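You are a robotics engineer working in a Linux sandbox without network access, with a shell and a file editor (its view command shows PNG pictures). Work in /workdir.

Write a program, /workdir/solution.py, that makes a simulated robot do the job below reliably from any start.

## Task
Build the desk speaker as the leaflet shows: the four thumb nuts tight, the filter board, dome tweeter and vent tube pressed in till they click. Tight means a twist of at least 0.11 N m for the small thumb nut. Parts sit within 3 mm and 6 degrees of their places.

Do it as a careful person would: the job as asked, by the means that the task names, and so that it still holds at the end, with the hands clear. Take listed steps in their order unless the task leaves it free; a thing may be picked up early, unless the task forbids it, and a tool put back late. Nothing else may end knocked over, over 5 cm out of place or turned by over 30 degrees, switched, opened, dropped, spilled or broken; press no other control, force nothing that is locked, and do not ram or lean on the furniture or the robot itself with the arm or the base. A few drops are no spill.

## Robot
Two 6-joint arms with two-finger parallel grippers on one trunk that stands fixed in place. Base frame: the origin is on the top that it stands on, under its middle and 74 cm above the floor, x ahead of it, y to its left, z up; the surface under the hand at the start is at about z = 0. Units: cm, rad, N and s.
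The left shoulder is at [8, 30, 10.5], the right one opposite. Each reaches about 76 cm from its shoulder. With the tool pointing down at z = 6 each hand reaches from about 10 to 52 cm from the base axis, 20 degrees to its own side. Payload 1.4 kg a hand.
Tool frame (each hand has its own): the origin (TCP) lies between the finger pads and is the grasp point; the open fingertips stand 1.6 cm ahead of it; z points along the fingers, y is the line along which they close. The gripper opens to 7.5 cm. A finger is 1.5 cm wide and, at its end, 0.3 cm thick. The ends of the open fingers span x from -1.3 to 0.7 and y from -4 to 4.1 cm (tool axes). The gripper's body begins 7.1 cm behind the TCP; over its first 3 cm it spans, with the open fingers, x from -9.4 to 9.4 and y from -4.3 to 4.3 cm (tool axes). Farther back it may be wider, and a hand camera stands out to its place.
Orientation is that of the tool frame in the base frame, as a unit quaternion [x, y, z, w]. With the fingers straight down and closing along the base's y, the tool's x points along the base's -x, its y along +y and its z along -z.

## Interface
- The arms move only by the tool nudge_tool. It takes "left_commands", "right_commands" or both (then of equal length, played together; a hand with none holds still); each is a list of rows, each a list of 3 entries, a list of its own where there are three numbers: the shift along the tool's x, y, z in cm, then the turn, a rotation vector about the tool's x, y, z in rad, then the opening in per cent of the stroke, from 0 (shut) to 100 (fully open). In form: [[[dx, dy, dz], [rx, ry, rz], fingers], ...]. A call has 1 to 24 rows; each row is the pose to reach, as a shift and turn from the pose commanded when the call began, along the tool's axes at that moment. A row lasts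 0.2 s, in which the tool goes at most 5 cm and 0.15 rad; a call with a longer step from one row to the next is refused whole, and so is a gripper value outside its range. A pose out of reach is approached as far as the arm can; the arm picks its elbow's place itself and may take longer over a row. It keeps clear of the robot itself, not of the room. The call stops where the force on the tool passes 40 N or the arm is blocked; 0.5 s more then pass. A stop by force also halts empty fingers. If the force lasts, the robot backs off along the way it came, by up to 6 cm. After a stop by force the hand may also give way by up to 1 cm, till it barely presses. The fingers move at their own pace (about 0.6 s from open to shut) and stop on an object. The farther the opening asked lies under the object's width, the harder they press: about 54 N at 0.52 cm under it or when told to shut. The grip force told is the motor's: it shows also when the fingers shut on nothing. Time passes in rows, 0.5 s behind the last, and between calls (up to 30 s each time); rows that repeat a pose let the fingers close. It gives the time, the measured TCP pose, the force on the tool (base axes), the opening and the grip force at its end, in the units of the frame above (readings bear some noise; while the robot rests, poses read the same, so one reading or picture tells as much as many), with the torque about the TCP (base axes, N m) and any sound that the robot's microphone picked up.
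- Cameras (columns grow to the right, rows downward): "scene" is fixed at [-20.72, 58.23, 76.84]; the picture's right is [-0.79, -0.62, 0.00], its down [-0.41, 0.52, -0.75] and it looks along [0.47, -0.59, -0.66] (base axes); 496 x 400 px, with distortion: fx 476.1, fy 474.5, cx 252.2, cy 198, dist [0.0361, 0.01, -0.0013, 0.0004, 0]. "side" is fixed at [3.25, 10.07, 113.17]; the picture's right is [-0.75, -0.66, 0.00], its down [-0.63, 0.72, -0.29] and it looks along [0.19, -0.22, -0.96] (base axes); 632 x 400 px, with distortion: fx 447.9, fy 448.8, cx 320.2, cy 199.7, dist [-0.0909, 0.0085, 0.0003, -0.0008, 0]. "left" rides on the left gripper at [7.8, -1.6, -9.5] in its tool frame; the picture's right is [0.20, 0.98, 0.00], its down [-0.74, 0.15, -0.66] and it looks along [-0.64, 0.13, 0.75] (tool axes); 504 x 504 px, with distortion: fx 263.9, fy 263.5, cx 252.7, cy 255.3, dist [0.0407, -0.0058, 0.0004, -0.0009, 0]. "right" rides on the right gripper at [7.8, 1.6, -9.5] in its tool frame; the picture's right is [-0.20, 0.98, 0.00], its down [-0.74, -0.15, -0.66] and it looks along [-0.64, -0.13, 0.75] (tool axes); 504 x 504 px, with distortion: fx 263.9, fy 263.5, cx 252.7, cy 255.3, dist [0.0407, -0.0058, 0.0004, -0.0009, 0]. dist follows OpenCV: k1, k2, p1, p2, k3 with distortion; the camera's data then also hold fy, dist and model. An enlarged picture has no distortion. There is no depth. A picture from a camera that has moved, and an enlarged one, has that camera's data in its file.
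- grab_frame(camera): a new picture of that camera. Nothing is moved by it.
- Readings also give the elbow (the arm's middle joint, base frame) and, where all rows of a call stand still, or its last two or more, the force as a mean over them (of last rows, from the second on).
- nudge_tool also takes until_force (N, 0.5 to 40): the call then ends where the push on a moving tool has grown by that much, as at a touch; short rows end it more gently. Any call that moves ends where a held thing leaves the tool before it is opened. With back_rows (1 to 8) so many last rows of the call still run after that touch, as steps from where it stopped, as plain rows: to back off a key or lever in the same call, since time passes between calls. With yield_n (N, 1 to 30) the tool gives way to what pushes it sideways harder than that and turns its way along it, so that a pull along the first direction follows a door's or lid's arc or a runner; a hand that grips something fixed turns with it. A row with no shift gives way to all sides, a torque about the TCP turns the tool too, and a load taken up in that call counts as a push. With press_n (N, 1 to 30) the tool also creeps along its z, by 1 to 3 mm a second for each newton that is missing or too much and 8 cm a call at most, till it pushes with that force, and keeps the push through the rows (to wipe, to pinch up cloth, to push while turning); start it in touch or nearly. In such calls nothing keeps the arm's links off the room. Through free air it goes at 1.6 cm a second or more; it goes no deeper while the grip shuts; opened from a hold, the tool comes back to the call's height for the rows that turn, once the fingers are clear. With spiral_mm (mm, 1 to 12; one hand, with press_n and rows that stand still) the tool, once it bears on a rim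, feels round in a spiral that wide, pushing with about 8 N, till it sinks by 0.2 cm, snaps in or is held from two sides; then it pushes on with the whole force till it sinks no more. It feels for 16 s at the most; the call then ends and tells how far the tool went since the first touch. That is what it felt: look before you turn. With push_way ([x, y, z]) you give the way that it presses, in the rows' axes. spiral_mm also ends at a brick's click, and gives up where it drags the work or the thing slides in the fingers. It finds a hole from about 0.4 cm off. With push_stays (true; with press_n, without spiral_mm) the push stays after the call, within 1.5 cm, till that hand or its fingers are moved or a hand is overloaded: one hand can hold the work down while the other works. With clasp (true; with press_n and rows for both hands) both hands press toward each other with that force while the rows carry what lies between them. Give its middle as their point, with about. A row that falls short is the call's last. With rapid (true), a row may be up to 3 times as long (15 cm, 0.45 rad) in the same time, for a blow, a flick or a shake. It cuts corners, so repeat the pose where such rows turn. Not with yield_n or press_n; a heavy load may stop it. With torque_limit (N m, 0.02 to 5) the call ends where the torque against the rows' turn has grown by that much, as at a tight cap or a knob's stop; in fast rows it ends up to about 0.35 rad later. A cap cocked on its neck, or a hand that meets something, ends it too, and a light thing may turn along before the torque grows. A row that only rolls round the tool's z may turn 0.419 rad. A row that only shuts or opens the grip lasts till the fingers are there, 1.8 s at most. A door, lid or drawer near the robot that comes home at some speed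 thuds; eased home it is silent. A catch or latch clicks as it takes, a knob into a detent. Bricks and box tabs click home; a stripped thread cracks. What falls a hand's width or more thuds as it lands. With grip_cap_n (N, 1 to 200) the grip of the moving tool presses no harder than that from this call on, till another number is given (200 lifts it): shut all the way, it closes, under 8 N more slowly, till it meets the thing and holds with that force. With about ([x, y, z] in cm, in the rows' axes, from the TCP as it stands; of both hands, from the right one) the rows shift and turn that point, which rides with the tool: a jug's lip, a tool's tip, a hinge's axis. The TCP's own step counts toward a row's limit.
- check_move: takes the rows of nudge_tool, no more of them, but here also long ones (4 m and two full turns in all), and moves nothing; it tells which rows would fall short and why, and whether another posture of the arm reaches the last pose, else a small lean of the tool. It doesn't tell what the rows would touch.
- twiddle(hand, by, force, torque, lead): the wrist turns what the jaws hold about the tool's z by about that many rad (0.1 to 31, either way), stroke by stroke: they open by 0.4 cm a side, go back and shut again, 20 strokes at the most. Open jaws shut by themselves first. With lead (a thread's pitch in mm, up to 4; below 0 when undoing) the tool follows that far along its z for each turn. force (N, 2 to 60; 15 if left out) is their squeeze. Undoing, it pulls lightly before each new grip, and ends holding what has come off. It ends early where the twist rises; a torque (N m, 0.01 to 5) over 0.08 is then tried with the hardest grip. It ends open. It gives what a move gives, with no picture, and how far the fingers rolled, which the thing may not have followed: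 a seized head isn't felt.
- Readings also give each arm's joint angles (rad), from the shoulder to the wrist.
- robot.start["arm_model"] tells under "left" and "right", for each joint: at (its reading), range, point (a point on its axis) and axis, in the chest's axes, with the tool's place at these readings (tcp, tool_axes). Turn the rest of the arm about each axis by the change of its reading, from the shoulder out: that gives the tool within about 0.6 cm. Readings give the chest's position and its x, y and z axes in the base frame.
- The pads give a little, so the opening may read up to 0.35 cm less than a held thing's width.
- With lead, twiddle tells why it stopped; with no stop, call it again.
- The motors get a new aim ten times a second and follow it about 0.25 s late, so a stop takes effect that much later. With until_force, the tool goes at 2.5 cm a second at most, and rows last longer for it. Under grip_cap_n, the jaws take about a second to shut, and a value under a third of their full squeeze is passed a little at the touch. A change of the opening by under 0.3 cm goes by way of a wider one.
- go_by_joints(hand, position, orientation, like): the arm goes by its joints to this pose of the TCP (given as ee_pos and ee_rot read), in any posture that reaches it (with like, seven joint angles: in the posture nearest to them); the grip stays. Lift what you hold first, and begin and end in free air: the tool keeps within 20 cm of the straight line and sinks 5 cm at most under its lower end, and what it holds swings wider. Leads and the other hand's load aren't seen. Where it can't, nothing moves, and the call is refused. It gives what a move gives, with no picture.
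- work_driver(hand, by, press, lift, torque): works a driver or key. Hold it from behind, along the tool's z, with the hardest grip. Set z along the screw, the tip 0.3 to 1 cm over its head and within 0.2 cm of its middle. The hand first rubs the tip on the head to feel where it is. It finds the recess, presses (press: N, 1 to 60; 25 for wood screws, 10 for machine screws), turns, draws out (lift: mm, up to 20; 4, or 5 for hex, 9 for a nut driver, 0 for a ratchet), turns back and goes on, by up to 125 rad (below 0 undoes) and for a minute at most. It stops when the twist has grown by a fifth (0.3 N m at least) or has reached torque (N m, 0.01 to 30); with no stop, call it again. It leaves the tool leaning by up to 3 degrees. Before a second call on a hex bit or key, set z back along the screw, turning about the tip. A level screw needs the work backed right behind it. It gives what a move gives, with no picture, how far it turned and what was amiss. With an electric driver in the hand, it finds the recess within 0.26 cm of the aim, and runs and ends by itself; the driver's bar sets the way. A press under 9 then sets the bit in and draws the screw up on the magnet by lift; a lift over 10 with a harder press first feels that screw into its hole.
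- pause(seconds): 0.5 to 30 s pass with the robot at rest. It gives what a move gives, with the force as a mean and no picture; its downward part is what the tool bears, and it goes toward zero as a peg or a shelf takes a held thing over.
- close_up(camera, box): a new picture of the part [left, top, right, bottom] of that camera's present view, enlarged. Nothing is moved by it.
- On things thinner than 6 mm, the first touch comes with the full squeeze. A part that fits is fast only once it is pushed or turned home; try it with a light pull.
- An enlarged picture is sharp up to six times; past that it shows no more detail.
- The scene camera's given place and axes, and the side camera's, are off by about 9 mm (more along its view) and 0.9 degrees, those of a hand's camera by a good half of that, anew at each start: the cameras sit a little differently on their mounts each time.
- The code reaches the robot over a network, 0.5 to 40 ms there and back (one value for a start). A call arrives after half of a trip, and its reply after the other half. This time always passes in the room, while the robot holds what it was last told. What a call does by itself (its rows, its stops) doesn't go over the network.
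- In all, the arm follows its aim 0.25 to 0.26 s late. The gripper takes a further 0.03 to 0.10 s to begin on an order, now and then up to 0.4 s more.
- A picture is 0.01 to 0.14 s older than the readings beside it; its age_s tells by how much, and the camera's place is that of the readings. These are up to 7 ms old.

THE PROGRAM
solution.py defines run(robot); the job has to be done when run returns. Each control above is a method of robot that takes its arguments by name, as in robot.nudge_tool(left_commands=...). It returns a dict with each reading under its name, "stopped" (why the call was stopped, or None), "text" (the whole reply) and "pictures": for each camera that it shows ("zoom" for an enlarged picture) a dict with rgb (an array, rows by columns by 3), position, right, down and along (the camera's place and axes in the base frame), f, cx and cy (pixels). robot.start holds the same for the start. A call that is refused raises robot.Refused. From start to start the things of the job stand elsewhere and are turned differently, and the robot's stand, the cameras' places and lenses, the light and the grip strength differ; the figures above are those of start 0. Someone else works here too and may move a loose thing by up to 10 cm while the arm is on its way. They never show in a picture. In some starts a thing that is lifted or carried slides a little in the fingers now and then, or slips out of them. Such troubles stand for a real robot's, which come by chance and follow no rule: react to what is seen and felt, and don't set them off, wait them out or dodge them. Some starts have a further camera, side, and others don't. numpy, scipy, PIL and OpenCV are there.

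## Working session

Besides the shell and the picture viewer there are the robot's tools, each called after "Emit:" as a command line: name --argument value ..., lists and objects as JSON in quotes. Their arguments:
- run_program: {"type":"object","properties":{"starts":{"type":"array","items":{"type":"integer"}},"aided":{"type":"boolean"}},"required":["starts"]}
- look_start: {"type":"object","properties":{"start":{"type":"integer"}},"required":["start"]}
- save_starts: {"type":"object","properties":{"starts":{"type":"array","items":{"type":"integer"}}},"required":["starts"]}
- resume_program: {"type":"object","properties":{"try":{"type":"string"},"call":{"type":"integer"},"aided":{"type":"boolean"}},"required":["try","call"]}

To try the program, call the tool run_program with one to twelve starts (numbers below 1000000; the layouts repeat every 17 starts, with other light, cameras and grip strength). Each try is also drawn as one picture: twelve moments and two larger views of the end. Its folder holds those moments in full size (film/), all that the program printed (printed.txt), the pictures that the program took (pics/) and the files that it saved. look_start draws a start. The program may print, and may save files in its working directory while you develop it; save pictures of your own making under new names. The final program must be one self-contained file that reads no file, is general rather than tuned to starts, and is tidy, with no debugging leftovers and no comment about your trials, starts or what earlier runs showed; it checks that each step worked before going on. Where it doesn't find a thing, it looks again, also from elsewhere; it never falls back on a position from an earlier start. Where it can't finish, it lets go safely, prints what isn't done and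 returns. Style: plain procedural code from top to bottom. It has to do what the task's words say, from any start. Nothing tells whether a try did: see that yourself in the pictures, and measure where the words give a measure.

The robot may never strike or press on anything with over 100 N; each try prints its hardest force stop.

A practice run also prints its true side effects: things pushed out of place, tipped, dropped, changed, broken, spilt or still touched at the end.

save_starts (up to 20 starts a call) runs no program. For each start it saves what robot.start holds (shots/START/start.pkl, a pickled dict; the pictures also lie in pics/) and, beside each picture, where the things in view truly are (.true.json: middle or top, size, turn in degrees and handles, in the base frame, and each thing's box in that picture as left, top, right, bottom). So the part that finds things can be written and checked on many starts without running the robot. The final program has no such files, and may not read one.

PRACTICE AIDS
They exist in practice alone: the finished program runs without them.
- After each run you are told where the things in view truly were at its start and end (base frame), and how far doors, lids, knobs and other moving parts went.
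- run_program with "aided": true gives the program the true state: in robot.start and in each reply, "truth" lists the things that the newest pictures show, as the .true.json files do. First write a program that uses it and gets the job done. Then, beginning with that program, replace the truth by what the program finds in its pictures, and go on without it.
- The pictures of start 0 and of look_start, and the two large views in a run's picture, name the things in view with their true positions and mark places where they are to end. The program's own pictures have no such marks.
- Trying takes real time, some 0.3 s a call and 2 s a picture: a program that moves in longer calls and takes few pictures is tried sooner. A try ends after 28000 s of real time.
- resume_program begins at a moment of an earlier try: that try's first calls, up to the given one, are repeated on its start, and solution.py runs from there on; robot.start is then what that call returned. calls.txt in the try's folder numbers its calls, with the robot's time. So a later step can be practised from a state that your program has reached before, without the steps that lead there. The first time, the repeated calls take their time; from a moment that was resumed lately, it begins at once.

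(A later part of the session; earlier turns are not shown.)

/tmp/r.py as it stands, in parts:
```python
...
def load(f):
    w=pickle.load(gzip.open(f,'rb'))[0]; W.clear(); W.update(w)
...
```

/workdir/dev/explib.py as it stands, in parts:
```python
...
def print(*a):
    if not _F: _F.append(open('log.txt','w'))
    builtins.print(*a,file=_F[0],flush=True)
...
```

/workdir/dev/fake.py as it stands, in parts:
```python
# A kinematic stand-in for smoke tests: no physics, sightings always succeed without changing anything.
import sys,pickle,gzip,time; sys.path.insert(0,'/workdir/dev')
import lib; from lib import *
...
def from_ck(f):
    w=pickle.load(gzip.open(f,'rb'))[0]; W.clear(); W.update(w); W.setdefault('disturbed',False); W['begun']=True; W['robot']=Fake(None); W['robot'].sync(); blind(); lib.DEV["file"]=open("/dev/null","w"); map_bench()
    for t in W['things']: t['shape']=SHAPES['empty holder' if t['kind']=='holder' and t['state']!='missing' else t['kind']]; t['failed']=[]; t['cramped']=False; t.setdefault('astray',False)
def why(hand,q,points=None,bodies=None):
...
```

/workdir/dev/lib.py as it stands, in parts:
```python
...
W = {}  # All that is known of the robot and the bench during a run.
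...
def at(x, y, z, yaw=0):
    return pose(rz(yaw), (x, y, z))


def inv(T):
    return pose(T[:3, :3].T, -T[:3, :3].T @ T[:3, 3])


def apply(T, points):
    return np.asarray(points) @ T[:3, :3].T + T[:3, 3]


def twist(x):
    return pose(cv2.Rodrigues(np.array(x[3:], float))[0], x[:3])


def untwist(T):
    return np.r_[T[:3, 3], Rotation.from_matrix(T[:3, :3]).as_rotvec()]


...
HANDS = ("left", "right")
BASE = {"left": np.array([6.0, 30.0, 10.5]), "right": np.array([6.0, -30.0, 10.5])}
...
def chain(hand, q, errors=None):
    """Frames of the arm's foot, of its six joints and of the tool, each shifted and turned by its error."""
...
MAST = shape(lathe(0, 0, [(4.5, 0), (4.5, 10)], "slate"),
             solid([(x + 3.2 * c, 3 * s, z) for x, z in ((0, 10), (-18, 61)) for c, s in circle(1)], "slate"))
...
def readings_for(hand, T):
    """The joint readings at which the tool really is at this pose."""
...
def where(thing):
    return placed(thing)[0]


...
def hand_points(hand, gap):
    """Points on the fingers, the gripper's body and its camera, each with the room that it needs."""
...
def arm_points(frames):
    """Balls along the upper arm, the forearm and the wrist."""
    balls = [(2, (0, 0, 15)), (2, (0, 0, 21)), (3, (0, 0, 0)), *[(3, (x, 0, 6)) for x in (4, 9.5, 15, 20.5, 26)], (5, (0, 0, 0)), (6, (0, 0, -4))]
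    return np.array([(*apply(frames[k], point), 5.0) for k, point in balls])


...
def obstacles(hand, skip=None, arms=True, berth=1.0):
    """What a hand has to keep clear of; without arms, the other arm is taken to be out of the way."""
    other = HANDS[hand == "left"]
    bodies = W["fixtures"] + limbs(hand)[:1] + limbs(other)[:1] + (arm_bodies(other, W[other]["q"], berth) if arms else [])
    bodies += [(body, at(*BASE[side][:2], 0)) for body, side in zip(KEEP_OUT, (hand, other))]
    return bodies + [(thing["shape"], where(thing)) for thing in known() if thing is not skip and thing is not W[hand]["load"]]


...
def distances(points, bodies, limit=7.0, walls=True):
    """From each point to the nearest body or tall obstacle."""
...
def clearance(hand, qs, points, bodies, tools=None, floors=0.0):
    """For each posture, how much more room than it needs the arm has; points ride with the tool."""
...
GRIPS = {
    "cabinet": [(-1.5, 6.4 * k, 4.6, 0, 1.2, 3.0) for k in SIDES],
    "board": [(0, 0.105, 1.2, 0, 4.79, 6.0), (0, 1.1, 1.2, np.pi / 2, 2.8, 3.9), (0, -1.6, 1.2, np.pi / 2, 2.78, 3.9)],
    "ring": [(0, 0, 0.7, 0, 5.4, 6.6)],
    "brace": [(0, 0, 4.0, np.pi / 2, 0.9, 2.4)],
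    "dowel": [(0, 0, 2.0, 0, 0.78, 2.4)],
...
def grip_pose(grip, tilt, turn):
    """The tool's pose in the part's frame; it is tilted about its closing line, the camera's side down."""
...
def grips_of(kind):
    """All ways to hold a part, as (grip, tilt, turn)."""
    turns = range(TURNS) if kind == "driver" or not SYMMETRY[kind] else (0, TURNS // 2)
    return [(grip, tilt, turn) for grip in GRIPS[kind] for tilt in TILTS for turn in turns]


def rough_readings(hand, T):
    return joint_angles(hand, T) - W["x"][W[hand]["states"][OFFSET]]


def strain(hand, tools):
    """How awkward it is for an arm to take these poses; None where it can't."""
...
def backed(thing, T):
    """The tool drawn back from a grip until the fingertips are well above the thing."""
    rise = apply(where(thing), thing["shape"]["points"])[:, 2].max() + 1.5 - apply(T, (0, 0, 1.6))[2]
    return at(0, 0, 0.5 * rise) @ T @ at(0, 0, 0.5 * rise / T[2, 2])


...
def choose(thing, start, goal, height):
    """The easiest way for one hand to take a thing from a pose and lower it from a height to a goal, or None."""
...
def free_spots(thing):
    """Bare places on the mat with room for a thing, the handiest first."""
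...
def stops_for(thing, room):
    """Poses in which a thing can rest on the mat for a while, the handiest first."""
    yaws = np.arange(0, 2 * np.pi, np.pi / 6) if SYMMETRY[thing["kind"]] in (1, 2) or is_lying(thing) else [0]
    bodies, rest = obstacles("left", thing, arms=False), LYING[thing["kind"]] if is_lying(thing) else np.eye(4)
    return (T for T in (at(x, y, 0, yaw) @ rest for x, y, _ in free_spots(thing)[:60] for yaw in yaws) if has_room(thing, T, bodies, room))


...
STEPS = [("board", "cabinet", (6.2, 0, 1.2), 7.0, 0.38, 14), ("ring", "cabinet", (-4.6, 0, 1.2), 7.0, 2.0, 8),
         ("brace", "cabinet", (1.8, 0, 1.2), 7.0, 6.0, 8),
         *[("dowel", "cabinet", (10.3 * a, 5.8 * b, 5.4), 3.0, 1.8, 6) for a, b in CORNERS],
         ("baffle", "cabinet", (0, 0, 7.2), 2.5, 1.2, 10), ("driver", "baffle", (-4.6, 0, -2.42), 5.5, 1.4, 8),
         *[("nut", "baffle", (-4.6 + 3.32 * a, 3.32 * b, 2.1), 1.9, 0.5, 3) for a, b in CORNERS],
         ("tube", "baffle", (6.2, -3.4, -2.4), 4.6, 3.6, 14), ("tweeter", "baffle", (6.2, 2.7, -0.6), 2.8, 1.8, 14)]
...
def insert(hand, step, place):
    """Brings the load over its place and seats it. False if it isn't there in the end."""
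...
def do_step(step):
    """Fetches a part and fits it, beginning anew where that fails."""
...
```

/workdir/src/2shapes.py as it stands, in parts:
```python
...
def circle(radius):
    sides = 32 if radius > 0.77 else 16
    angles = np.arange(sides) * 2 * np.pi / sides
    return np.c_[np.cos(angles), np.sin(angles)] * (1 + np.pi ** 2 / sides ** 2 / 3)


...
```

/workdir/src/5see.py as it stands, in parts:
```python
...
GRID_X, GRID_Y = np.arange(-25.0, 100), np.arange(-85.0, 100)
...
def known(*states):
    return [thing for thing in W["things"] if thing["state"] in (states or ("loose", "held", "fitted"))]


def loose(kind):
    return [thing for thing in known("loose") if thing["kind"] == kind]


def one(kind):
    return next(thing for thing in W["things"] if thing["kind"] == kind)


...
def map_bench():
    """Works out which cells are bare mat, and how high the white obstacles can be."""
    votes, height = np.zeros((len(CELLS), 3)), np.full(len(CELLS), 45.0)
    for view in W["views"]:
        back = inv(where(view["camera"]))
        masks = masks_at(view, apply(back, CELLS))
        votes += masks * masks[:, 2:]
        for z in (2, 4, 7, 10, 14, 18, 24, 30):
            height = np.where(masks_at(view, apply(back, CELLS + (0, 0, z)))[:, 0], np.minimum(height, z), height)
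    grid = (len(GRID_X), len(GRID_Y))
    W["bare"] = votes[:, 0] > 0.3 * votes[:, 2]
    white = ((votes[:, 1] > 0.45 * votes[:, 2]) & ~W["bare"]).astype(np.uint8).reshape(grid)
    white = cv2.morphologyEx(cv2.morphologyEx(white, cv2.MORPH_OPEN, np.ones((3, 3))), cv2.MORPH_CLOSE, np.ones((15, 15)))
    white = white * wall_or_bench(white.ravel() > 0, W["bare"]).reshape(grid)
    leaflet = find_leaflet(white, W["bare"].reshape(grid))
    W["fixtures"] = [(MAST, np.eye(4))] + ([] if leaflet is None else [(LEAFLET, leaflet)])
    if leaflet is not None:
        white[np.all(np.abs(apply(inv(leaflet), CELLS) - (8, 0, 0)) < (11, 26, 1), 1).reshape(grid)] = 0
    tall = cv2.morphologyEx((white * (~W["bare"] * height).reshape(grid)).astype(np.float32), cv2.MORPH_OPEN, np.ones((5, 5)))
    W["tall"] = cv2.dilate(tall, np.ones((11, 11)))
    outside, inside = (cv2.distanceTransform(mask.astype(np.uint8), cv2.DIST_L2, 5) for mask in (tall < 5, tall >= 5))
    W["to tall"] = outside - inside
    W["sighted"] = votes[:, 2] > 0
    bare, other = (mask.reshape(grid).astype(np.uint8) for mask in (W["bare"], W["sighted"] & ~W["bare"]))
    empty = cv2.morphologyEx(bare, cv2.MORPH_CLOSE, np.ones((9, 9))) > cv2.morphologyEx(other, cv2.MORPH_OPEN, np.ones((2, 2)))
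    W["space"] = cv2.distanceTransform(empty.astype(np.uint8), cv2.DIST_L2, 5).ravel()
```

```bash
cd /workdir; cat > /tmp/t11.py <<'E'
import sys; sys.path.insert(0,'/workdir/dev')
from fake import *
import collections
from_ck(sys.argv[1]); kind=sys.argv[2]
for t in known(): print(t['kind'],t['state'][0],where(t)[:3,3].round(1),end='; ')
print(); print([ (T[:2,3],np.degrees(untwist(T)[5])) for b,T in W['fixtures']])
nut=loose(kind)[0]; start=where(nut); print(np.degrees(untwist(start)[3:]))
for hand in HANDS:
    bodies=obstacles(hand,nut,arms=False); best=[]
    for way in grips_of(kind):
        G=grip_pose(*way)
        if (start@G)[2,2]>-0.3: continue
        low,high=start@G,backed(nut,start@G)
        if strain(hand,[low,high]) is None: continue
        tools=[low @ twist(untwist(inv(low) @ high) * share) for share in (0, 0.25, 0.6, 1)]
        qs=[rough_readings(hand,T) for T in tools]; B=bodies+[(nut['shape'],start)]
        cl=clearance(hand,qs,hand_points(hand,way[0][5]),B,tools)
        best.append((float(cl.min().round(2)),GRIPS[kind].index(way[0]),round(np.degrees(way[1])),way[2],qs[cl.argmin()],why(hand,readings_for(hand,tools[cl.argmin()]),hand_points(hand,way[0][5]),B)))
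    best.sort(key=lambda b:-b[0]); print(hand,len(best))
    for b in best[:5]: print(b)
print('spots',len(free_spots(nut)), len(list(stops_for(nut,1.2))))
E
python3 /tmp/t11.py runs/018_start121/ck0.pkl baffle | cut -c1-700; python3 /tmp/t11.py runs/018_start121/ck7.pkl baffle | cut -c1-700
```

```text
cabinet l [48.2 14.8 -0.1]; baffle l [ 65.5 -12.8   0.6]; holder l [29.3 -0.2  0. ]; driver l [75.2  7.3  0.1]; brace l [29.3 -0.3  0.6]; ring l [ 13.9 -22.4   0. ]; tweeter l [ 81.5 -26.5  -0. ]; tube l [49.2 -2.8 -0. ]; board l [  1.4 -14.9  -0. ]; nut l [ 43.6 -16.9  -0. ]; nut l [ 34.  -15.2  -0. ]; nut l [24.1 10.6 -0. ]; nut l [14.   2.9  0. ]; dowel l [33.3 -9.3 -0. ]; dowel l [16.7  6.6  0. ]; dowel l [ 27.8 -18.9   0. ]; dowel l [ 4.9 -4.9 -0. ]; 
[(array([0., 0.]), np.float64(0.0))]
[   4.85   -0.39 -177.44]
left 1
(-5.94, 2, 64, 12, array([0.84, 1.22, 0.75, 0.18, 2.35, 0.44]), [(-5.9, 'tool', 'floor', array([ 45., -13.,  -5.])), (-0.7, 'tool', 'nut', array([ 44., -17.,  -0.]))])
right 18
(0.23, 2, 24, 12, array([0.33, 0.98, 0.85, 0.88, 1.71, 0.26]), [(0.2, 'tool', 'floor', array([ 59., -10.,   0.])), (0.3, 'tool', 'baffle', array([ 60., -10.,   1.]))])
(0.23, 2, 32, 12, array([0.34, 0.81, 1.19, 0.57, 1.75, 0.26]), [(0.2, 'tool', 'floor', array([ 59., -10.,   0.])), (0.2, 'tool', 'baffle', array([ 58., -15.,   2.]))])
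(0.17, 2, 36, 12, array([0.35, 0.75, 1.32, 0.42, 1.78, 0.25]), [(0.2, 'tool', 'baffle', array([ 58., -15.,   2.])), (0.2, 'tool', 'floor', array([ 59., -10.,   0.]))])
(0.1, 2, 40, 12, array([0.36, 0.71, 1.44, 0.29, 1.8 , 0.24]), [(0.1, 'tool', 'baffle', array([ 58., -15.,   2.])), (0.2, 'tool', 'floor', array([ 59., -10.,   0.]))])
(-0.65, 2, 44, 12, array([0.36, 0.67, 1.55, 0.15, 1.82, 0.23]), [(-0.7, 'tool', 'floor', array([ 46., -13.,   0.])), (0.0, 'tool', 'baffle', array([ 58., -15.,   2.]))])
spots 115 161
cabinet l [30.4 27.1 -0. ]; baffle l [ 66.  -12.5   0.6]; holder l [29.8  0.1  0.1]; driver l [75.7  7.7  0.2]; brace f [31.9 28.   1.2]; ring f [26.4 24.8  1.2]; tweeter l [ 81.7 -26.2  -0.1]; tube l [49.6 -2.5 -0. ]; board f [35.7 30.2  1.1]; nut l [ 44.1 -16.6  -0. ]; nut l [ 34.5 -14.9  -0. ]; nut l [24.5 10.9 -0. ]; nut l [14.5  3.2 -0. ]; dowel f [18.6 26.9  5.4]; dowel f [24.4 16.9  5.4]; dowel f [42.2 27.3  5.3]; dowel f [36.3 37.3  5.3]; dowel l [ 76.4 -20.9   0.4]; 
[(array([0., 0.]), np.float64(0.0))]
[   4.94   -0.56 -177.35]
left 1
(-5.91, 2, 64, 12, array([0.83, 1.21, 0.73, 0.18, 2.34, 0.44]), [(-5.9, 'tool', 'floor', array([ 45., -13.,  -5.])), (-0.7, 'tool', 'nut', array([ 44., -17.,  -0.]))])
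right 16
(0.25, 2, 24, 12, array([0.35, 0.98, 0.79, 0.93, 1.73, 0.28]), [(0.3, 'tool', 'baffle', array([ 60., -10.,   1.])), (0.3, 'tool', 'floor', array([ 59., -10.,   0.]))])
(0.24, 2, 32, 12, array([0.36, 0.81, 1.16, 0.6 , 1.77, 0.27]), [(0.2, 'tool', 'baffle', array([ 59., -15.,   2.])), (0.3, 'tool', 'floor', array([ 59., -10.,   0.]))])
(0.17, 2, 36, 12, array([0.37, 0.75, 1.3 , 0.46, 1.79, 0.26]), [(0.2, 'tool', 'baffle', array([ 59., -15.,   2.])), (0.3, 'tool', 'floor', array([ 59., -10.,   0.]))])
(0.1, 2, 40, 12, array([0.37, 0.7 , 1.42, 0.31, 1.81, 0.25]), [(0.1, 'tool', 'baffle', array([ 59., -15.,   2.])), (0.3, 'tool', 'floor', array([ 60., -10.,   0.]))])
(-0.62, 2, 44, 12, array([0.38, 0.66, 1.53, 0.17, 1.83, 0.24]), [(-0.6, 'tool', 'floor', array([ 46., -13.,   0.])), (0.0, 'tool', 'baffle', array([ 58., -15.,   2.]))])
spots 156 270
```

```bash
cd /workdir; cat > /tmp/t12.py <<'E'
import sys; sys.path.insert(0,'/workdir/dev')
from fake import *
from_ck('runs/018_start121/ck0.pkl')
lib.snap=lambda name,*a:dict(camera=W['cameras'][name])
for k in range(7): lib.do_step(STEPS[k])
pickle.dump(({a:b for a,b in W.items() if a!='robot'},),gzip.open('/tmp/ck121_7.pkl','wb',1))
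b=one('baffle'); goal=where(one('cabinet'))@at(0,0,7.2); start=where(b); print(goal[:3,3],np.degrees(untwist(goal)[5]))
print(choose(b,start,start,3) is not None)
n=0
for stop in islice(stops_for(b,1.2),300):
    a=choose(b,start,stop,3); c=a and choose(b,stop,goal,2.5)
    if a: print(stop[:2,3],round(np.degrees(untwist(stop)[5])),c is not None, end=' | '); n+=1
    if n>40: break
print()
for t in known(): print(t['kind'],t['state'][0],where(t)[:3,3].round(1),end='; ')
E
timeout 400 python3 /tmp/t12.py | cut -c1-2500
```

```text
[30.  27.   7.2] 30.007355687325006
True
[ 30. -27.] 120 False | [ 30. -27.] 150 False | [ 33. -30.] 90 False | [ 33. -30.] 150 False | [ 33. -30.] -150 False | [ 33. -27.] 150 False | [ 30. -30.] 90 False | [ 30. -30.] 150 False | [ 36. -30.] 150 False | [ 36. -30.] 180 False | [ 36. -27.] 150 False | [ 36. -27.] 180 False | [ 39. -30.] 150 False | [ 39. -30.] 180 False | [ 39. -30.] -150 False | [ 42. -30.] 150 False | [ 42. -30.] 180 False | [ 42. -30.] -150 False | [ 39. -27.] 180 False | [ 36. -33.] 180 False | [ 45. -30.] 180 False | [ 45. -30.] -150 False | [ 39. -33.] 180 False | [ 27. -30.] 90 False | [ 42. -33.] 180 False | [ 48. -30.] 180 False | [ 45. -33.] 180 False | [ 51. -30.] 180 False | [ 48. -33.] 180 False | [ 54. -30.] 180 False | [ 51. -33.] 180 False | [ 57. -30.] 180 False | [ 54. -33.] 180 False | [ 60. -30.] 180 False | [ 57. -33.] 180 False | [ 63. -30.] 180 False | [ 60. -33.] 180 False | [ 63. -33.] 180 False | 
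cabinet l [30. 27.  0.]; baffle l [ 65.5 -12.8   0.6]; holder l [29.3 -0.2  0. ]; driver l [75.2  7.3  0.1]; brace f [31.6 27.9  1.2]; ring f [26.  24.7  1.2]; tweeter l [ 81.5 -26.5  -0. ]; tube l [49.2 -2.8 -0. ]; board f [35.4 30.1  1.2]; nut l [ 43.6 -16.9  -0. ]; nut l [ 34.  -15.2  -0. ]; nut l [24.1 10.6 -0. ]; nut l [14.   2.9  0. ]; dowel f [41.8 27.1  5.4]; dowel f [24.  16.8  5.4]; dowel f [36.  37.2  5.4]; dowel f [18.2 26.9  5.4]; 
```

```bash
cd /workdir; cat > /tmp/t13.py <<'E'
import sys; sys.path.insert(0,'/workdir/dev')
from fake import *
from_ck(sys.argv[1])
b=one('baffle'); goal=where(one('cabinet'))@at(0,0,7.2); start=where(b)
fs=free_spots(b); print(fs[:,:2].astype(int).tolist())
img=np.clip(W['space'].reshape(len(GRID_X),-1)*20,0,255).astype(np.uint8); img=cv2.cvtColor(cv2.resize(img,None,fx=5,fy=5,interpolation=0),cv2.COLOR_GRAY2BGR)
px=lambda p:(int((p[1]+85.5)*5),int((p[0]+25.5)*5))
for t in known():
    P=apply(where(t),t['shape']['points']); cv2.polylines(img,[cv2.convexHull(np.array([px(p) for p in P]))],True,(0,0,255),1)
for p in fs: cv2.circle(img,px(p),2,(0,200,0),-1)
for h in HANDS: cv2.circle(img,px(BASE[h]),20,(255,0,0),2)
cv2.imwrite(sys.argv[2],img)
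E
python3 /tmp/t13.py /tmp/ck121_7.pkl /tmp/b1.png | cut -c1-900; python3 /tmp/t13.py runs/018_start121/ck7.pkl /tmp/b2.png | cut -c1-900; python3 -c "
import cv2,numpy as np; cv2.imwrite('/tmp/a.png',np.vstack([cv2.imread('/tmp/b1.png'),cv2.imread('/tmp/b2.png')]))"; awk '/CHECKPOINT step 7 /{p=1} /CHECKPOINT step 8 /{p=0} p' runs/018_start121/log.txt | grep "gap 3\.[0-4]" | cut -c1-120 | tail -8
```

```text
[[30, -27], [33, -30], [33, -27], [30, -30], [36, -30], [36, -27], [39, -30], [42, -30], [39, -27], [27, -24], [27, -27], [33, -33], [30, -33], [36, -33], [45, -30], [39, -33], [27, -30], [42, -33], [48, -30], [45, -33], [48, -27], [27, -33], [51, -30], [48, -33], [24, -30], [54, -30], [51, -33], [24, -33], [57, -30], [54, -33], [60, -30], [57, -33], [63, 30], [63, -30], [60, -33], [66, 24], [66, 21], [66, 27], [66, 30], [66, -30], [63, -33], [69, 24], [69, 27], [69, 30], [66, -33], [72, 27], [72, 24], [72, 30], [75, 27], [75, 24], [75, 30], [78, 27], [78, 24], [78, 30], [81, 24], [81, 27], [81, 30], [84, 24], [84, 27], [84, 21], [84, 30], [87, 21], [87, 24], [87, 27], [87, 18], [90, 18], [87, 30], [90, 21], [90, 15], [90, 24], [93, 6], [90, 12], [93, 9], [93, 12], [90, 27], [93, 15], [93, 18], [90, 30], [93, 21], [93, 24], [96, 3], [96, 6], [96, 9], [93, 27], [96, 12], [96, 15], [93, 30
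[[42, 9], [45, 12], [42, 12], [30, -27], [24, -18], [33, -27], [45, 9], [33, -30], [30, -30], [45, 15], [36, -27], [36, -30], [48, 12], [48, 15], [39, -30], [39, -27], [27, -24], [42, -30], [24, -21], [21, -18], [27, -27], [33, -33], [51, 12], [48, 9], [30, -33], [45, -30], [36, -33], [42, -27], [51, 15], [24, -24], [39, -33], [27, -30], [48, 18], [42, -33], [45, -27], [51, 18], [54, 12], [51, 9], [48, -30], [21, -21], [54, 15], [45, -33], [54, 18], [48, -27], [27, -33], [24, -27], [54, 9], [51, -30], [57, 12], [48, -33], [57, 9], [57, 15], [57, 18], [24, -30], [54, 21], [57, 21], [54, -30], [21, -24], [51, -33], [57, 24], [24, -33], [60, 18], [57, 27], [60, 15], [60, 6], [60, 12], [60, 21], [54, 30], [60, 9], [57, 30], [57, -30], [54, -33], [60, 24], [60, 27], [63, 21], [60, 30], [60, -30], [57, -33], [63, 24], [63, 18], [63, 27], [63, 30], [63, -30], [60, -33], [66, 24], [66, 21], [66,
[443] nudge_tool right t=683.7 rows 2  at [ 59.3  -12.3    2.27] lag [-0.05 -0.03 -0.16] F [1.4, 1.0, 0.2] gap 3.15 58.7
[444] nudge_tool right t=685.0 rows 4  at [ 58.44 -12.58   4.44] lag [0.9  0.24 1.22] F [-3.4, -1.3, -2.9] gap 3.15 58.8
[445] nudge_tool right t=685.8 rows 1  at [ 58.49 -12.63   4.7 ] lag [-0.05  0.08  0.06] F [-8.7, -3.8, -3.8] gap 3.15 5
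[447] nudge_tool right t=689.7 rows 15  at [39.45  8.77  4.84] lag [-0.24  0.13  0.12] F [-0.1, -0.4, -2.3] gap 3.15 59.
[449] nudge_tool right t=692.4 rows 10  at [39.33  8.79  2.15] lag [-0.27  0.3   0.48] F [-1.3, -1.4, -2.6] gap 3.15 58.
[450] nudge_tool right t=693.5 rows 3  at [39.37  9.03  2.05] lag [-0.3   0.04 -0.42] F [1.4, 2.2, -0.2] gap 3.15 59.5 
[451] nudge_tool right t=694.2 rows 1  at [39.4   9.02  2.06] lag [-0.1   0.08  0.  ] F [-2.3, -2.3, -3.8] gap 3.15 59.5
```

View /tmp/a.png

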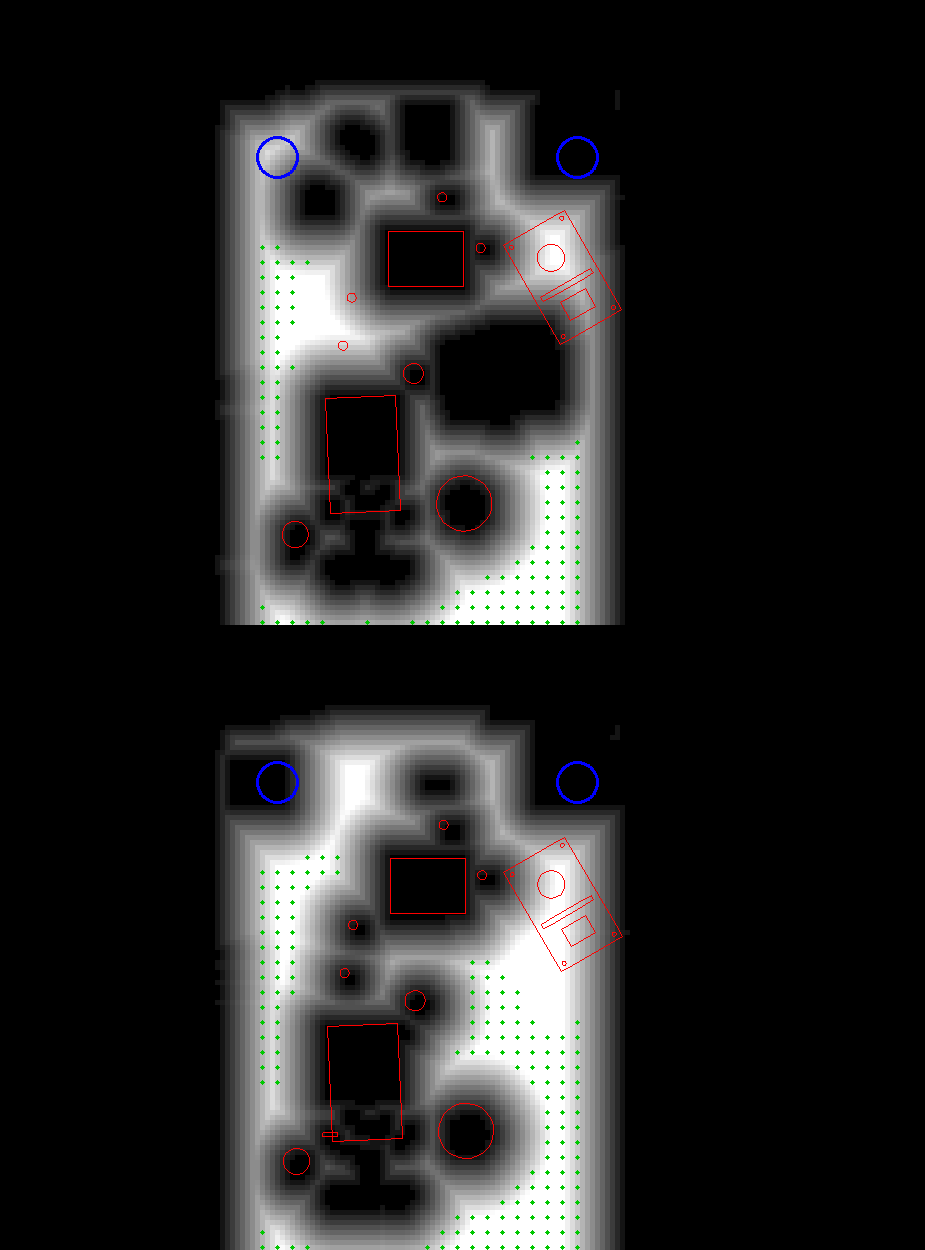

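```bash
cd /workdir; st(){ awk -v a="CHECKPOINT step $2 " -v b="CHECKPOINT step $(($2+1)) " 'index($0,a){p=1} index($0,b){p=0} p' runs/018_start$1/log.txt; }; st 121 6 | grep -v "guard\|tile\| try \|leaflet\|bolts" | sed 's/nudge_tool //; s/lag \[[^]]*\]//' | cut -c1-190 | head -75
```

```text
[308] CHECKPOINT step 6 call 308 cpu 91 wall 759
[309] fit scene pic96 cabinet loose share 0.63 col 1.00 blur 0.1 d [-0.01 -0.01  0.  ] [ 0. -0. -0.]
[309] fit scene pic96 baffle loose share 0.59 col 0.98 blur 0.1 d [-0.    0.    0.01] [ 0. -0. -0.]
[309] fit scene pic96 holder loose share 0.77 col 0.97 blur 0.0 d [0.01 0.   0.  ] [ 0. -0.  0.]
[309] fit scene pic96 driver loose share 0.62 col 0.67 blur 0.1 d [ 0. -0.  0.] [0. 0. 0.]
[310] fit side pic97 cabinet loose share 0.51 col 0.91 blur 0.2 d [ 0.   -0.01 -0.01] [ 0.  -0.   0.1]
[310] fit side pic97 baffle loose share 0.59 col 0.99 blur 0.1 d [0. 0. 0.] [-0.  0.  0.]
[310] fit side pic97 holder loose share 0.76 col 0.98 blur 0.1 d [-0.01 -0.   -0.  ] [-0.  0.  0.]
[310] fit side pic97 driver loose share 0.81 col 0.81 blur 0.1 d [ 0. -0. -0.] [-0.  0. -0.]
[311] PLAN dowel ('left', 0, 44, 12, True, 2.65)
[311] travel left [ 1.31  0.43  1.63  1.29  0.82 -1.94] 58
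[312] left t=507.9 rows 16  at [30.87  8.15 10.7 ]  F [0.5, 0.0, -0.6] gap 2.38 0.1 
[313] left t=511.7 rows 16  at [ 7.44 -4.68  5.65]  F [-1.1, 3.0, 0.0] gap 2.38 0.1 
[314] fit left pic98 dowel loose share 0.66 col 0.99 blur 10.8 d [-0.48 -0.07  0.21] [-0.1  0.2 -0. ]
[315] left t=512.8 rows 10  at [ 6.48 -4.68  4.36]  F [0.3, 0.9, 0.9] gap 2.38 0.1  left hand out of reach, approached as far as the arm can: row 2 (row 2: the arm would meet the robot's bod
[316] fit left pic99 dowel loose share 0.40 col 0.99 blur 6.4 d [0.01 0.04 0.02] [ 0.1 -0.   0. ]
[317] left t=514.1 rows 9  at [ 6.47 -4.67  4.36]  F [0.3, -1.7, 0.2] gap 2.38 0.0  left hand out of reach, approached as far as the arm can: row 1 (row 1: the arm would meet the robot's bod
[317] settle [-0.55 -0.01 -0.72] [ 0.11 -0.52 -0.17]
[318] left t=514.8 rows 9  at [ 6.46 -4.67  4.35]  F [1.8, -0.9, 0.9] gap 2.38 0.0  left hand out of reach, approached as far as the arm can: row 1 (row 1: the arm would meet the robot's bod
[318] settle [-0.54 -0.01 -0.71] [ 0.13 -0.43 -0.12]
[319] left t=515.6 rows 9  at [ 6.46 -4.67  4.35]  F [0.2, -0.4, -0.3] gap 2.38 0.0  left hand out of reach, approached as far as the arm can: row 1 (row 1: the arm would meet the robot's bo
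[319] settle [-0.54 -0.01 -0.71] [ 0.13 -0.43 -0.12]
[320] left t=516.5 rows 2  at [ 6.46 -4.66  4.35]  F [1.3, 0.1, 0.8] gap 2.38 0.0 
[321] left t=517.4 rows 2  at [ 6.69 -4.56  5.47]  F [-0.8, 2.7, -1.0] gap 2.38 0.0 
[322] PLAN dowel ('left', 0, -24, 2, True, 3.17)
[322] explore 1.0 4
[322] travel left [1.28 0.15 2.05 0.81 1.13 1.81] 66
[323] left t=523.1 rows 19  at [15.69 -0.98 11.09]  F [1.4, -2.0, 0.4] gap 2.38 0.1 
[324] left t=527.4 rows 19  at [ 6.31 -4.1   6.15]  F [1.1, 0.1, 0.3] gap 2.38 0.0 
[325] fit left pic100 dowel loose share 0.46 col 0.82 blur 39.2 d [ 0.26 -0.03 -0.03] [ 0.3 -0.2  0. ]
[326] left t=528.7 rows 10  at [ 6.04 -4.21  5.31]  F [1.9, -1.7, 0.9] gap 2.38 0.1  left hand out of reach, approached as far as the arm can: row 2 (row 2: the arm would meet the robot's bo
[327] fit left pic101 dowel loose share 0.30 col 0.82 blur 21.6 d [-0.01  0.02 -0.05] [-0.2  0.2  0. ]
[328] left t=529.9 rows 10  at [ 6.06 -4.21  5.31]  F [0.0, -0.2, 0.9] gap 2.38 0.0  left hand out of reach, approached as far as the arm can: row 1 (row 1: the arm would meet the robot's bo
[328] settle [-0.28 -0.34 -1.69] [ 0.01 -0.19 -0.03]
[329] left t=530.6 rows 10  at [ 6.06 -4.2   5.31]  F [0.5, -0.2, 1.3] gap 2.38 0.1  left hand out of reach, approached as far as the arm can: row 1 (row 1: the arm would meet the robot's bo
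[329] settle [-0.27 -0.34 -1.69] [ 0.02 -0.19 -0.03]
[330] left t=531.3 rows 10  at [ 6.06 -4.2   5.3 ]  F [0.8, 0.3, 0.6] gap 2.38 0.0  left hand out of reach, approached as far as the arm can: row 1 (row 1: the arm would meet the robot's bod
[330] settle [-0.27 -0.35 -1.68] [ 0.03 -0.18 -0.02]
[331] left t=532.2 rows 2  at [ 6.05 -4.2   5.3 ]  F [0.8, 0.3, 1.3] gap 2.38 0.1 
[332] left t=533.0 rows 1  at [ 6.14 -4.24  5.58]  F [-0.6, 0.3, -1.0] gap 2.38 0.1 
[336] PLAN dowel ('left', 0, 44, 12, True, 4.44)
[336] explore 1.0 5
[336] travel left [ 1.32  0.43  1.63  1.29  0.82 -1.93] 66
[337] left t=539.2 rows 22  at [19.01 -8.59 10.75]  F [0.3, 0.0, 1.1] gap 2.38 0.1 
[338] left t=544.1 rows 22  at [ 7.27 -4.67  5.53]  F [1.0, -1.1, -0.5] gap 2.38 0.2 
[339] fit left pic102 dowel loose share 0.68 col 0.99 blur 27.8 d [-0.31  0.07  0.05] [-0.1 -0.1 -0.1]
[340] left t=545.2 rows 10  at [ 6.37 -4.65  4.76]  F [0.1, 1.5, 0.2] gap 2.38 0.0  left hand out of reach, approached as far as the arm can: row 2 (row 2: the arm would meet the robot's bod
[341] fit left pic103 dowel loose share 0.46 col 1.00 blur 6.5 d [ 0.05  0.03 -0.01] [0.1 0.1 0.1]
[342] left t=546.5 rows 9  at [ 6.37 -4.66  4.76]  F [0.5, 1.4, -0.5] gap 2.38 0.1  left hand out of reach, approached as far as the arm can: row 1 (row 1: the arm would meet the robot's bod
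[342] settle [-0.46  0.   -1.1 ] [-0.21  0.16  0.08]
[343] left t=547.2 rows 9  at [ 6.37 -4.67  4.76]  F [-0.6, 1.0, 0.4] gap 2.38 0.1  left hand out of reach, approached as far as the arm can: row 1 (row 1: the arm would meet the robot's bod
[343] settle [-0.46  0.01 -1.1 ] [-0.2   0.16  0.06]
[344] left t=547.9 rows 9  at [ 6.37 -4.67  4.76]  F [-0.1, 0.7, -0.6] gap 2.38 0.0  left hand out of reach, approached as far as the arm can: row 1 (row 1: the arm would meet the robot's bo
[344] settle [-0.46  0.01 -1.1 ] [-0.2   0.16  0.06]
[345] left t=548.9 rows 2  at [ 6.37 -4.67  4.76]  F [-0.5, 0.7, 0.4] gap 2.38 0.1 
[346] left t=549.6 rows 1  at [ 6.64 -4.59  5.38]  F [-2.7, 3.4, -0.3] gap 2.38 0.1 
[349] PLAN dowel ('left', 0, -24, 0, True, 4.82)
[349] explore 1.0 5
[349] travel left [1.29 0.42 1.68 1.13 1.14 1.25] 56
[350] left t=555.3 rows 19  at [16.29  6.4   9.41]  F [0.8, -0.2, -1.5] gap 2.38 0.1 
[351] left t=559.8 rows 19  at [ 6.29 -4.58  5.91]  F [1.1, -2.5, 0.7] gap 2.38 0.0 
[352] fit left pic104 dowel loose share 0.40 col 0.76 blur 45.4 d [0.42 0.01 0.02] [ 0.  -0.1 -0. ]
[352] fit left pic104 dowel loose share 0.39 col 0.77 blur 79.3 d [0.42 0.01 0.01] [-0.  -0.1 -0.1]
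[353] fit left pic105 cabinet loose share 0.61 col 1.00 blur 2.3 d [0.01 0.04 0.07] [ 0.1 -0.1  0. ]
[353] lost dowel [ 5.2  -4.65  0.04]
[354] fit left pic106 cabinet loose share 0.67 col 1.00 blur 1.1 d [0.   0.01 0.01] [ 0. -0.  0.]
[354] fit left pic106 nut loose share 0.00 col 0.00 blur 1.5 d [0. 0. 0.] [0. 0. 0.]
[354] FOUND dowel [ 5.64 -4.66 -0.  ] yaw -0 err [ 0.44 -0.06 -0.  ] tilt 0
[357] PLAN dowel ('left', 0, -32, 23, True, 5.96)
[357] explore 1.0 3
[357] travel left [1.26 0.65 1.42 1.38 1.08 0.9 ] 32
[358] left t=566.3 rows 11  at [ 7.08 -4.8   5.72]  F [-0.2, 1.8, 0.3] gap 2.38 0.1 
[359] fit left pic107 dowel loose share 0.53 col 0.91 blur 20.1 d [-0.22  0.03  0.04] [ 0. -0. -0.]
[360] left t=567.5 rows 10  at [ 6.39 -4.74  4.4 ]  F [0.5, -0.7, 0.6] gap 2.38 0.1  left hand out of reach, approached as far as the arm can: row 2 (row 2: the arm would meet the robot's bo
[361] fit left pic108 dowel loose share 0.27 col 0.76 blur 22.5 d [-0.01  0.03  0.03] [ 0. -0.  0.]
```

```bash
cd /workdir; python3 - <<'E'
import pickle,glob
C=pickle.load(open('runs/018_start121/calls.pkl','rb'))
for i,(n,a,r) in enumerate(C):
    if n=='check_move' and 305<i<380: print(i+1,r['text'][:420].replace('\n',' / '))
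print(C[314][2]['text'][-500:])
E
grep "guard" runs/018_start121/log.txt | sed -n '1,40p' | cut -c1-80 | grep "^\[3[0-7]"
```

```text
311 left hand would fall short: row 1 (row 1: joint 4 at its end (1 is at the shoulder); short by 29.6 cm and 1.885 rad; another posture of the arm reaches the last pose)
322 left hand would fall short: row 1 (row 1: joint 6 at its end (1 is at the shoulder); short by 2.1 cm and 2.566 rad; no clear posture reaches the last pose from here)
333 left hand would fall short: row 1 (row 1: the arm would meet the robot's body; short by 1.7 cm and 0.349 rad; no clear posture reaches the last pose from here; it does with the tool turned by [0.349, -0.384, -0.105] rad about the base axes)
334 left hand would fall short: row 1 (row 1: the arm would meet the robot's body; short by 1.9 cm and 0.559 rad; no clear posture reaches the last pose from here; it does with the tool turned by [-0.209, 0.07, 0.14] rad about the base axes)
335 left hand would fall short: row 1 (row 1: the arm would meet the robot's body; short by 1.7 cm and 0.367 rad; no clear posture reaches the last pose from here; it does with the tool turned by [-0.244, 0.0, 0.105] rad about the base axes)
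336 left hand would fall short: row 1 (row 1: joint 6 at its end (1 is at the shoulder); short by 2.4 cm and 2.443 rad; no clear posture reaches the last pose from here; it does with the tool turned by [-0.122, 0.192, 0.122] rad about the base axes)
347 left hand would fall short: row 1 (row 1: the arm would meet the robot's body; short by 0.5 cm and 0.593 rad; no clear posture reaches the last pose from here)
348 left hand would fall short: row 1 (row 1: the arm would meet the robot's body; short by 0.2 cm and 0.192 rad; no clear posture reaches the last pose from here; it does with the tool turned by [-0.07, -0.244, 0.017] rad about the base axes)
349 left hand would fall short: row 1 (row 1: joint 6 at its end (1 is at the shoulder); short by 2.2 cm and 3.019 rad; no clear posture reaches the last pose from here)
355 left hand would fall short: row 1 (row 1: the arm would meet the robot's body; short by 1.7 cm and 0.401 rad; no clear posture reaches the last pose from here)
356 left hand would fall short: row 1 (row 1: the arm would meet the robot's body; short by 1.9 cm and 0.105 rad; no clear posture reaches the last pose from here; it does with the tool turned by [-0.244, 0.0, 0.07] rad about the base axes)
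357 left hand would fall short: row 1 (row 1: the arm would meet the robot's body; short by 1.9 cm and 0.227 rad; another posture of the arm reaches the last pose)
367 left hand would fall short: row 1 (row 1: the arm would meet the robot's body; short by 1.4 cm and 0.471 rad; no clear posture reaches the last pose from here)
368 left hand would fall short: row 1 (row 1: the arm would meet the robot's body; short by 0.7 cm and 0.82 rad; no clear posture reaches the last pose from here)
369 left hand would fall short: row 1 (row 1: the arm would meet the robot's body; short by 1.4 cm and 0.471 rad; no clear posture reaches the last pose from here)
370 left hand would fall short: row 1 (row 1: the arm would meet the robot's body; short by 1.5 cm and 0.506 rad; no clear posture reaches the last pose from here)
371 left hand would fall short: row 1 (row 1: the arm would meet the robot's body; short by 1.1 cm and 0.157 rad; no clear posture reaches the last pose from here)
372 left hand would fall short: row 1 (row 1: the arm would meet the robot's body; short by 1.3 cm and 0.297 rad; no clear posture reaches the last pose from here)
373 left hand would fall short: row 1 (row 1: the arm would meet the robot's body; short by 0.9 cm and 0.0 rad; no clear posture reaches the last pose from here; it does with the tool turned by [-0.07, -0.244, 0.017] rad about the base axes)
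374 left hand would fall short: row 1 (row 1: the arm would meet the robot's body; short by 1.1 cm and 0.14 rad; no clear posture reaches the last pose from here)
375 left hand would fall short: row 1 (row 1: the arm would meet the robot's body; short by 1.3 cm and 0.279 rad; no clear posture reaches the last pose from here)
376 left hand would fall short: row 1 (row 1: the arm would meet the robot's body; short by 0.8 cm and 0.035 rad; no clear posture reaches the last pose from here; it does with the tool turned by [0.087, -0.227, -0.105] rad about the base axes)
377 left hand would fall short: row 1 (row 1: the arm would meet the robot's body; short by 1.1 cm and 0.122 rad; no clear posture reaches the last pose from here; it does with the tool turned by [-0.157, -0.175, 0.105] rad about the base axes)
378 left hand would fall short: row 1 (row 1: the arm would meet the robot's body; short by 1.4 cm and 0.314 rad; no clear posture reaches the last pose from here)
379 left hand would fall short: row 1 (row 1: the arm would meet the robot's body; short by 1.1 cm and 0.14 rad; no clear posture reaches the last pose from here; it does with the tool turned by [-0.14, -0.175, 0.122] rad about the base axes)
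380 right hand would fall short: row 1 (row 1: the arm would meet the other arm; short by 27.8 cm and 1.065 rad; no clear posture reaches the last pose from here)
ot's body; short by 0.6 cm and 0.0 rad)
right_ee_pos: [39.15, -35.06, 43.51]
right_ee_rot: [0.071, 0.842, -0.042, 0.533]
right_ft_force: [0.3, 0.3, -0.5]
right_moment: [-0.03, -0.01, -0.01]
right_finger_gap: 6.17
right_grasp_force: 0.1
right_joint angles: [-0.145, -0.091, 0.0, 0.922, 1.18, 1.587, 0.012]
right_elbow: [5.48, -29.84, 36.89]
left joints allow a turn about the tool's z of: [0.0, -4.014]
chest position: [-0.01, 0.0, 10.5]
chest axes: [[1.0, 0.0, 0.0], [0.0, 1.0, 0.0], [0.0, 0.0, 1.0]]
[311] guard left [ 6.25 -4.62  3.62] [-0.69  0.   -0.72] fall short: row 1 (row 
[322] guard left [ 5.54 -4.5   3.63] [-0.35 -0.2  -0.91]  fall short: row 1 (row
[333] guard left [ 5.69 -4.74  3.64] [-0.27  0.   -0.96] 7 cm and 0.349 rad; no 
[334] guard left [ 6.03 -4.89  3.56] [-0.51  0.14 -0.85]  1.9 cm and 0.559 rad; 
[335] guard left [ 5.83 -4.74  3.62] [-0.4   0.   -0.91]  1.7 cm and 0.367 rad; 
[336] guard left [ 6.17 -4.74  3.62] [-0.69  0.   -0.72] .4 cm and 2.443 rad; no
[347] guard left [ 5.43 -4.65  3.69] [-0.27  0.   -0.96]  would fall short: row 
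[348] guard left [ 5.76 -4.81  3.61] [-0.51  0.14 -0.85] .2 cm and 0.192 rad; no
[349] guard left [ 5.57 -4.65  3.66] [-0.4   0.   -0.92]  fall short: row 1 (row
[355] guard left [ 5.97 -4.47  3.62] [-0.35 -0.2  -0.91]  would fall short: row 
[356] guard left [ 5.88 -4.66  3.65] [-0.28  0.   -0.96] y 1.9 cm and 0.105 rad;
[357] guard left [ 6.21 -4.81  3.57] [-0.51  0.14 -0.85]  would fall short: row 
[367] guard left [ 5.77 -4.44  3.63] [-0.35 -0.2  -0.91]  would fall short: row 
[368] guard left [ 6.16 -4.63  3.63] [-0.69  0.   -0.72] d would fall short: row
[369] guard left [ 5.96 -4.33  3.57] [-0.46 -0.26 -0.85]  would fall short: row 
[370] guard left [ 6.11 -4.24  3.5 ] [-0.54 -0.31 -0.78]  would fall short: row 
[371] guard left [ 5.68 -4.63  3.65] [-0.28  0.   -0.96]  would fall short: row 
[372] guard left [ 5.81 -4.53  3.63] [-0.39 -0.11 -0.91]  would fall short: row 
```

```bash
cd /workdir; cat > /tmp/g.py <<'E'
import sys,pickle,glob; sys.path.insert(0,'/workdir/dev')
import lib; from lib import *
out=[]
for f in sorted(glob.glob('runs/01[5-8]_start*/calls.pkl')):
    last=None
    for n,a,r in pickle.load(open(f,'rb')):
        if n=='nudge_tool' and "robot's body" in r['text']:
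            h='left' if 'left_commands' in a else 'right'; q=np.delete(np.array(r[h+'_joint angles']),2)
            if last is None or abs(q-last).max()>.05: out.append((f.split('/')[1],h,q,r[h+'_finger_gap']))
            last=q
pickle.dump(out,open('/tmp/guard.pkl','wb'))
for s,h,q,gap in out:
    F=chain(h,q); P=hand_points(h,gap); R=apply(F[-1],P[:,:3]); B=arm_points(F)
    d=distances(R,[(MAST,np.eye(4))],9,False); e=distances(B,[(MAST,np.eye(4))],19,False)
    print(s,h,'tool',F[-1][:3,3].round(1),'hand %.1f'%d.min(),R[d.argmin()].round(1),P[d.argmin(),:3].round(1),'arm %.1f'%e.min(),B[e.argmin(),:3].round(0))
E
python3 /tmp/g.py
```

```text
015_start19 left tool [ 14.1 -22.4   4.6] hand 9.0 [ 11.8 -20.2   2.7] [ 0.7 -3.2  1.6] arm 12.5 [10. 11. 22.]
015_start36 left tool [ 14.1 -21.9   6. ] hand 9.0 [ 11.2 -20.4   4.2] [ 0.7 -3.3  1.6] arm 14.3 [ 9. 13. 24.]
015_start77 right tool [ 6.4 -3.2  5. ] hand 1.0 [ 4.3 -3.3  4. ] [ 0.7 -1.6  1.6] arm 13.1 [ 14. -11.  13.]
015_start77 left tool [12.6 18.4 11.1] hand 9.0 [10.8 17.9  9.4] [ 0.7 -1.9  1.6] arm 17.5 [13. 18. 24.]
017_start104 left tool [  7.9 -14.6   4.9] hand 1.9 [ 4.1 -4.7 11.9] [ 9.  -4.1 -8. ] arm 13.4 [ 9. -0. 33.]
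017_start104 left tool [  5.6 -14.2   3.4] hand 4.0 [-0.9 -8.4 14. ] [  5.    4.2 -12. ] arm 10.0 [ 6. -0. 33.]
017_start104 left tool [ 5.3 -5.1  6.4] hand 1.0 [ 4.2 -3.7  5. ] [0.7 1.5 1.6] arm 9.5 [13. -5. 17.]
017_start104 left tool [ 5.6 -5.3  4.9] hand 0.4 [ 4.3 -2.4  9.9] [-4.5 -2.7 -2.8] arm 7.6 [11. -5. 17.]
017_start85 right tool [ 13.7 -23.4   9.3] hand 9.0 [ 13.4 -24.    7.7] [ 0.7 -0.3  1.6] arm 19.0 [  2. -34.  23.]
017_start87 left tool [ 5.  -5.4  5.4] hand 1.0 [ 3.9 -4.   4. ] [0.7 1.5 1.6] arm 9.1 [13. -5. 16.]
017_start87 left tool [ 5.3 -5.1  6.3] hand 0.9 [ 3.9 -3.9  5.5] [0.7 1.6 1.1] arm 9.9 [14. -2. 16.]
017_start94 left tool [ 2.5 -8.8  4.5] hand 1.0 [ 2.2 -5.   3.3] [0.7 3.6 1.6] arm 11.7 [ 12. -11.  14.]
017_start94 left tool [12.4 18.4 10.6] hand 9.0 [10.8 17.6  8.9] [ 0.7 -1.8  1.6] arm 17.4 [13. 18. 24.]
018_start115 left tool [-7.4  4.4 28.9] hand -0.8 [-7.1  2.2 28.6] [-0.4  1.5  1.6] arm 8.7 [-8. 11. 40.]
018_start115 left tool [-15.1  -4.6  29.7] hand -1.8 [-9.4  0.7 39.6] [ 8.2  0.5 -9.5] arm 8.7 [-21.   9.  46.]
018_start115 left tool [-12.1  -2.4  33.7] hand -1.5 [-11.    1.4  40.5] [ 2.9  1.4 -7.1] arm 7.1 [-18.   7.  41.]
018_start115 left tool [-13.9  -3.9  30.4] hand -2.9 [-9.6  0.1 37. ] [ 5.  -1.4 -7.1] arm 7.1 [-19.   6.  38.]
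018_start115 left tool [-13.4  -0.2  37.7] hand -0.8 [-13.7   1.   42.6] [ 0.7  3.2 -3.9] arm 8.9 [-18.  11.  44.]
018_start115 left tool [-14.2  -3.9  27.4] hand -1.9 [-9.   0.7 37.9] [ 8.2  0.5 -9.5] arm 8.6 [-21.   8.  45.]
018_start115 left tool [-10.6  -1.4  24. ] hand -1.4 [-10.3   1.4  36.5] [  0.9   4.2 -12. ] arm 4.6 [-16.   7.  45.]
018_start115 left tool [-11.6  -2.6  23.1] hand -2.3 [-9.7  0.1 35.4] [  0.9   4.2 -12. ] arm 2.7 [-16.   5.  45.]
018_start115 left tool [-9.4 -2.7 11.8] hand -2.5 [-5.3  0.  23.6] [ 9.9  0.2 -8. ] arm 7.8 [-16.   8.  33.]
018_start115 left tool [-9.1 -0.7  8.8] hand -2.7 [-4.9  0.2 23.4] [11.5 -0.1 -9.9] arm 8.8 [-17.   8.  31.]
018_start115 left tool [-6.2 -4.5  5.1] hand -2.2 [-3.1 -0.8 19.5] [10.6 -4.4 -9.9] arm 5.9 [-13.   7.  31.]
018_start115 left tool [-9.9  3.8 43.3] hand -0.7 [-10.1   1.5  44. ] [-0.4  1.8  1.6] arm 12.4 [-8. 14. 52.]
018_start117 left tool [-5.2  6.8 26.5] hand 0.1 [-7.2  1.9 37.8] [-9.4  4.2 -7.1] arm 8.3 [-5. 10. 39.]
018_start117 left tool [-14.9  13.5  25.6] hand 3.6 [-13.7   5.9  39.4] [ -9.4   4.2 -12. ] arm 8.2 [-10.  11.  38.]
018_start121 right tool [  2.5 -14.7   3.8] hand 1.1 [-1.8 -5.3  7. ] [-6.6 -5.5 -6.6] arm 3.9 [-9. -5. 23.]
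018_start121 left tool [ 5.  -5.1  6.5] hand 0.9 [ 3.9 -3.7  5.1] [0.7 1.5 1.6] arm 9.2 [13. -5. 17.]
018_start121 left tool [ 5.6 -5.4  5. ] hand 0.4 [ 4.3 -2.4 10. ] [-4.5 -2.7 -2.8] arm 7.7 [11. -5. 17.]
018_start121 left tool [ 5.  -4.9  6.2] hand 0.1 [ 4.4 -1.5  9.9] [ 0.7  3.2 -3.9] arm 8.6 [13. -0. 16.]
018_start121 left tool [ 5.5 -5.3  5.4] hand 0.4 [ 4.3 -2.4 10.4] [-4.5 -2.7 -2.8] arm 7.7 [11. -5. 17.]
018_start121 left tool [ 5.3 -5.2  5.1] hand 1.0 [ 4.3 -3.4  4. ] [0.7 1.5 1.6] arm 12.8 [16. -8. 13.]
```

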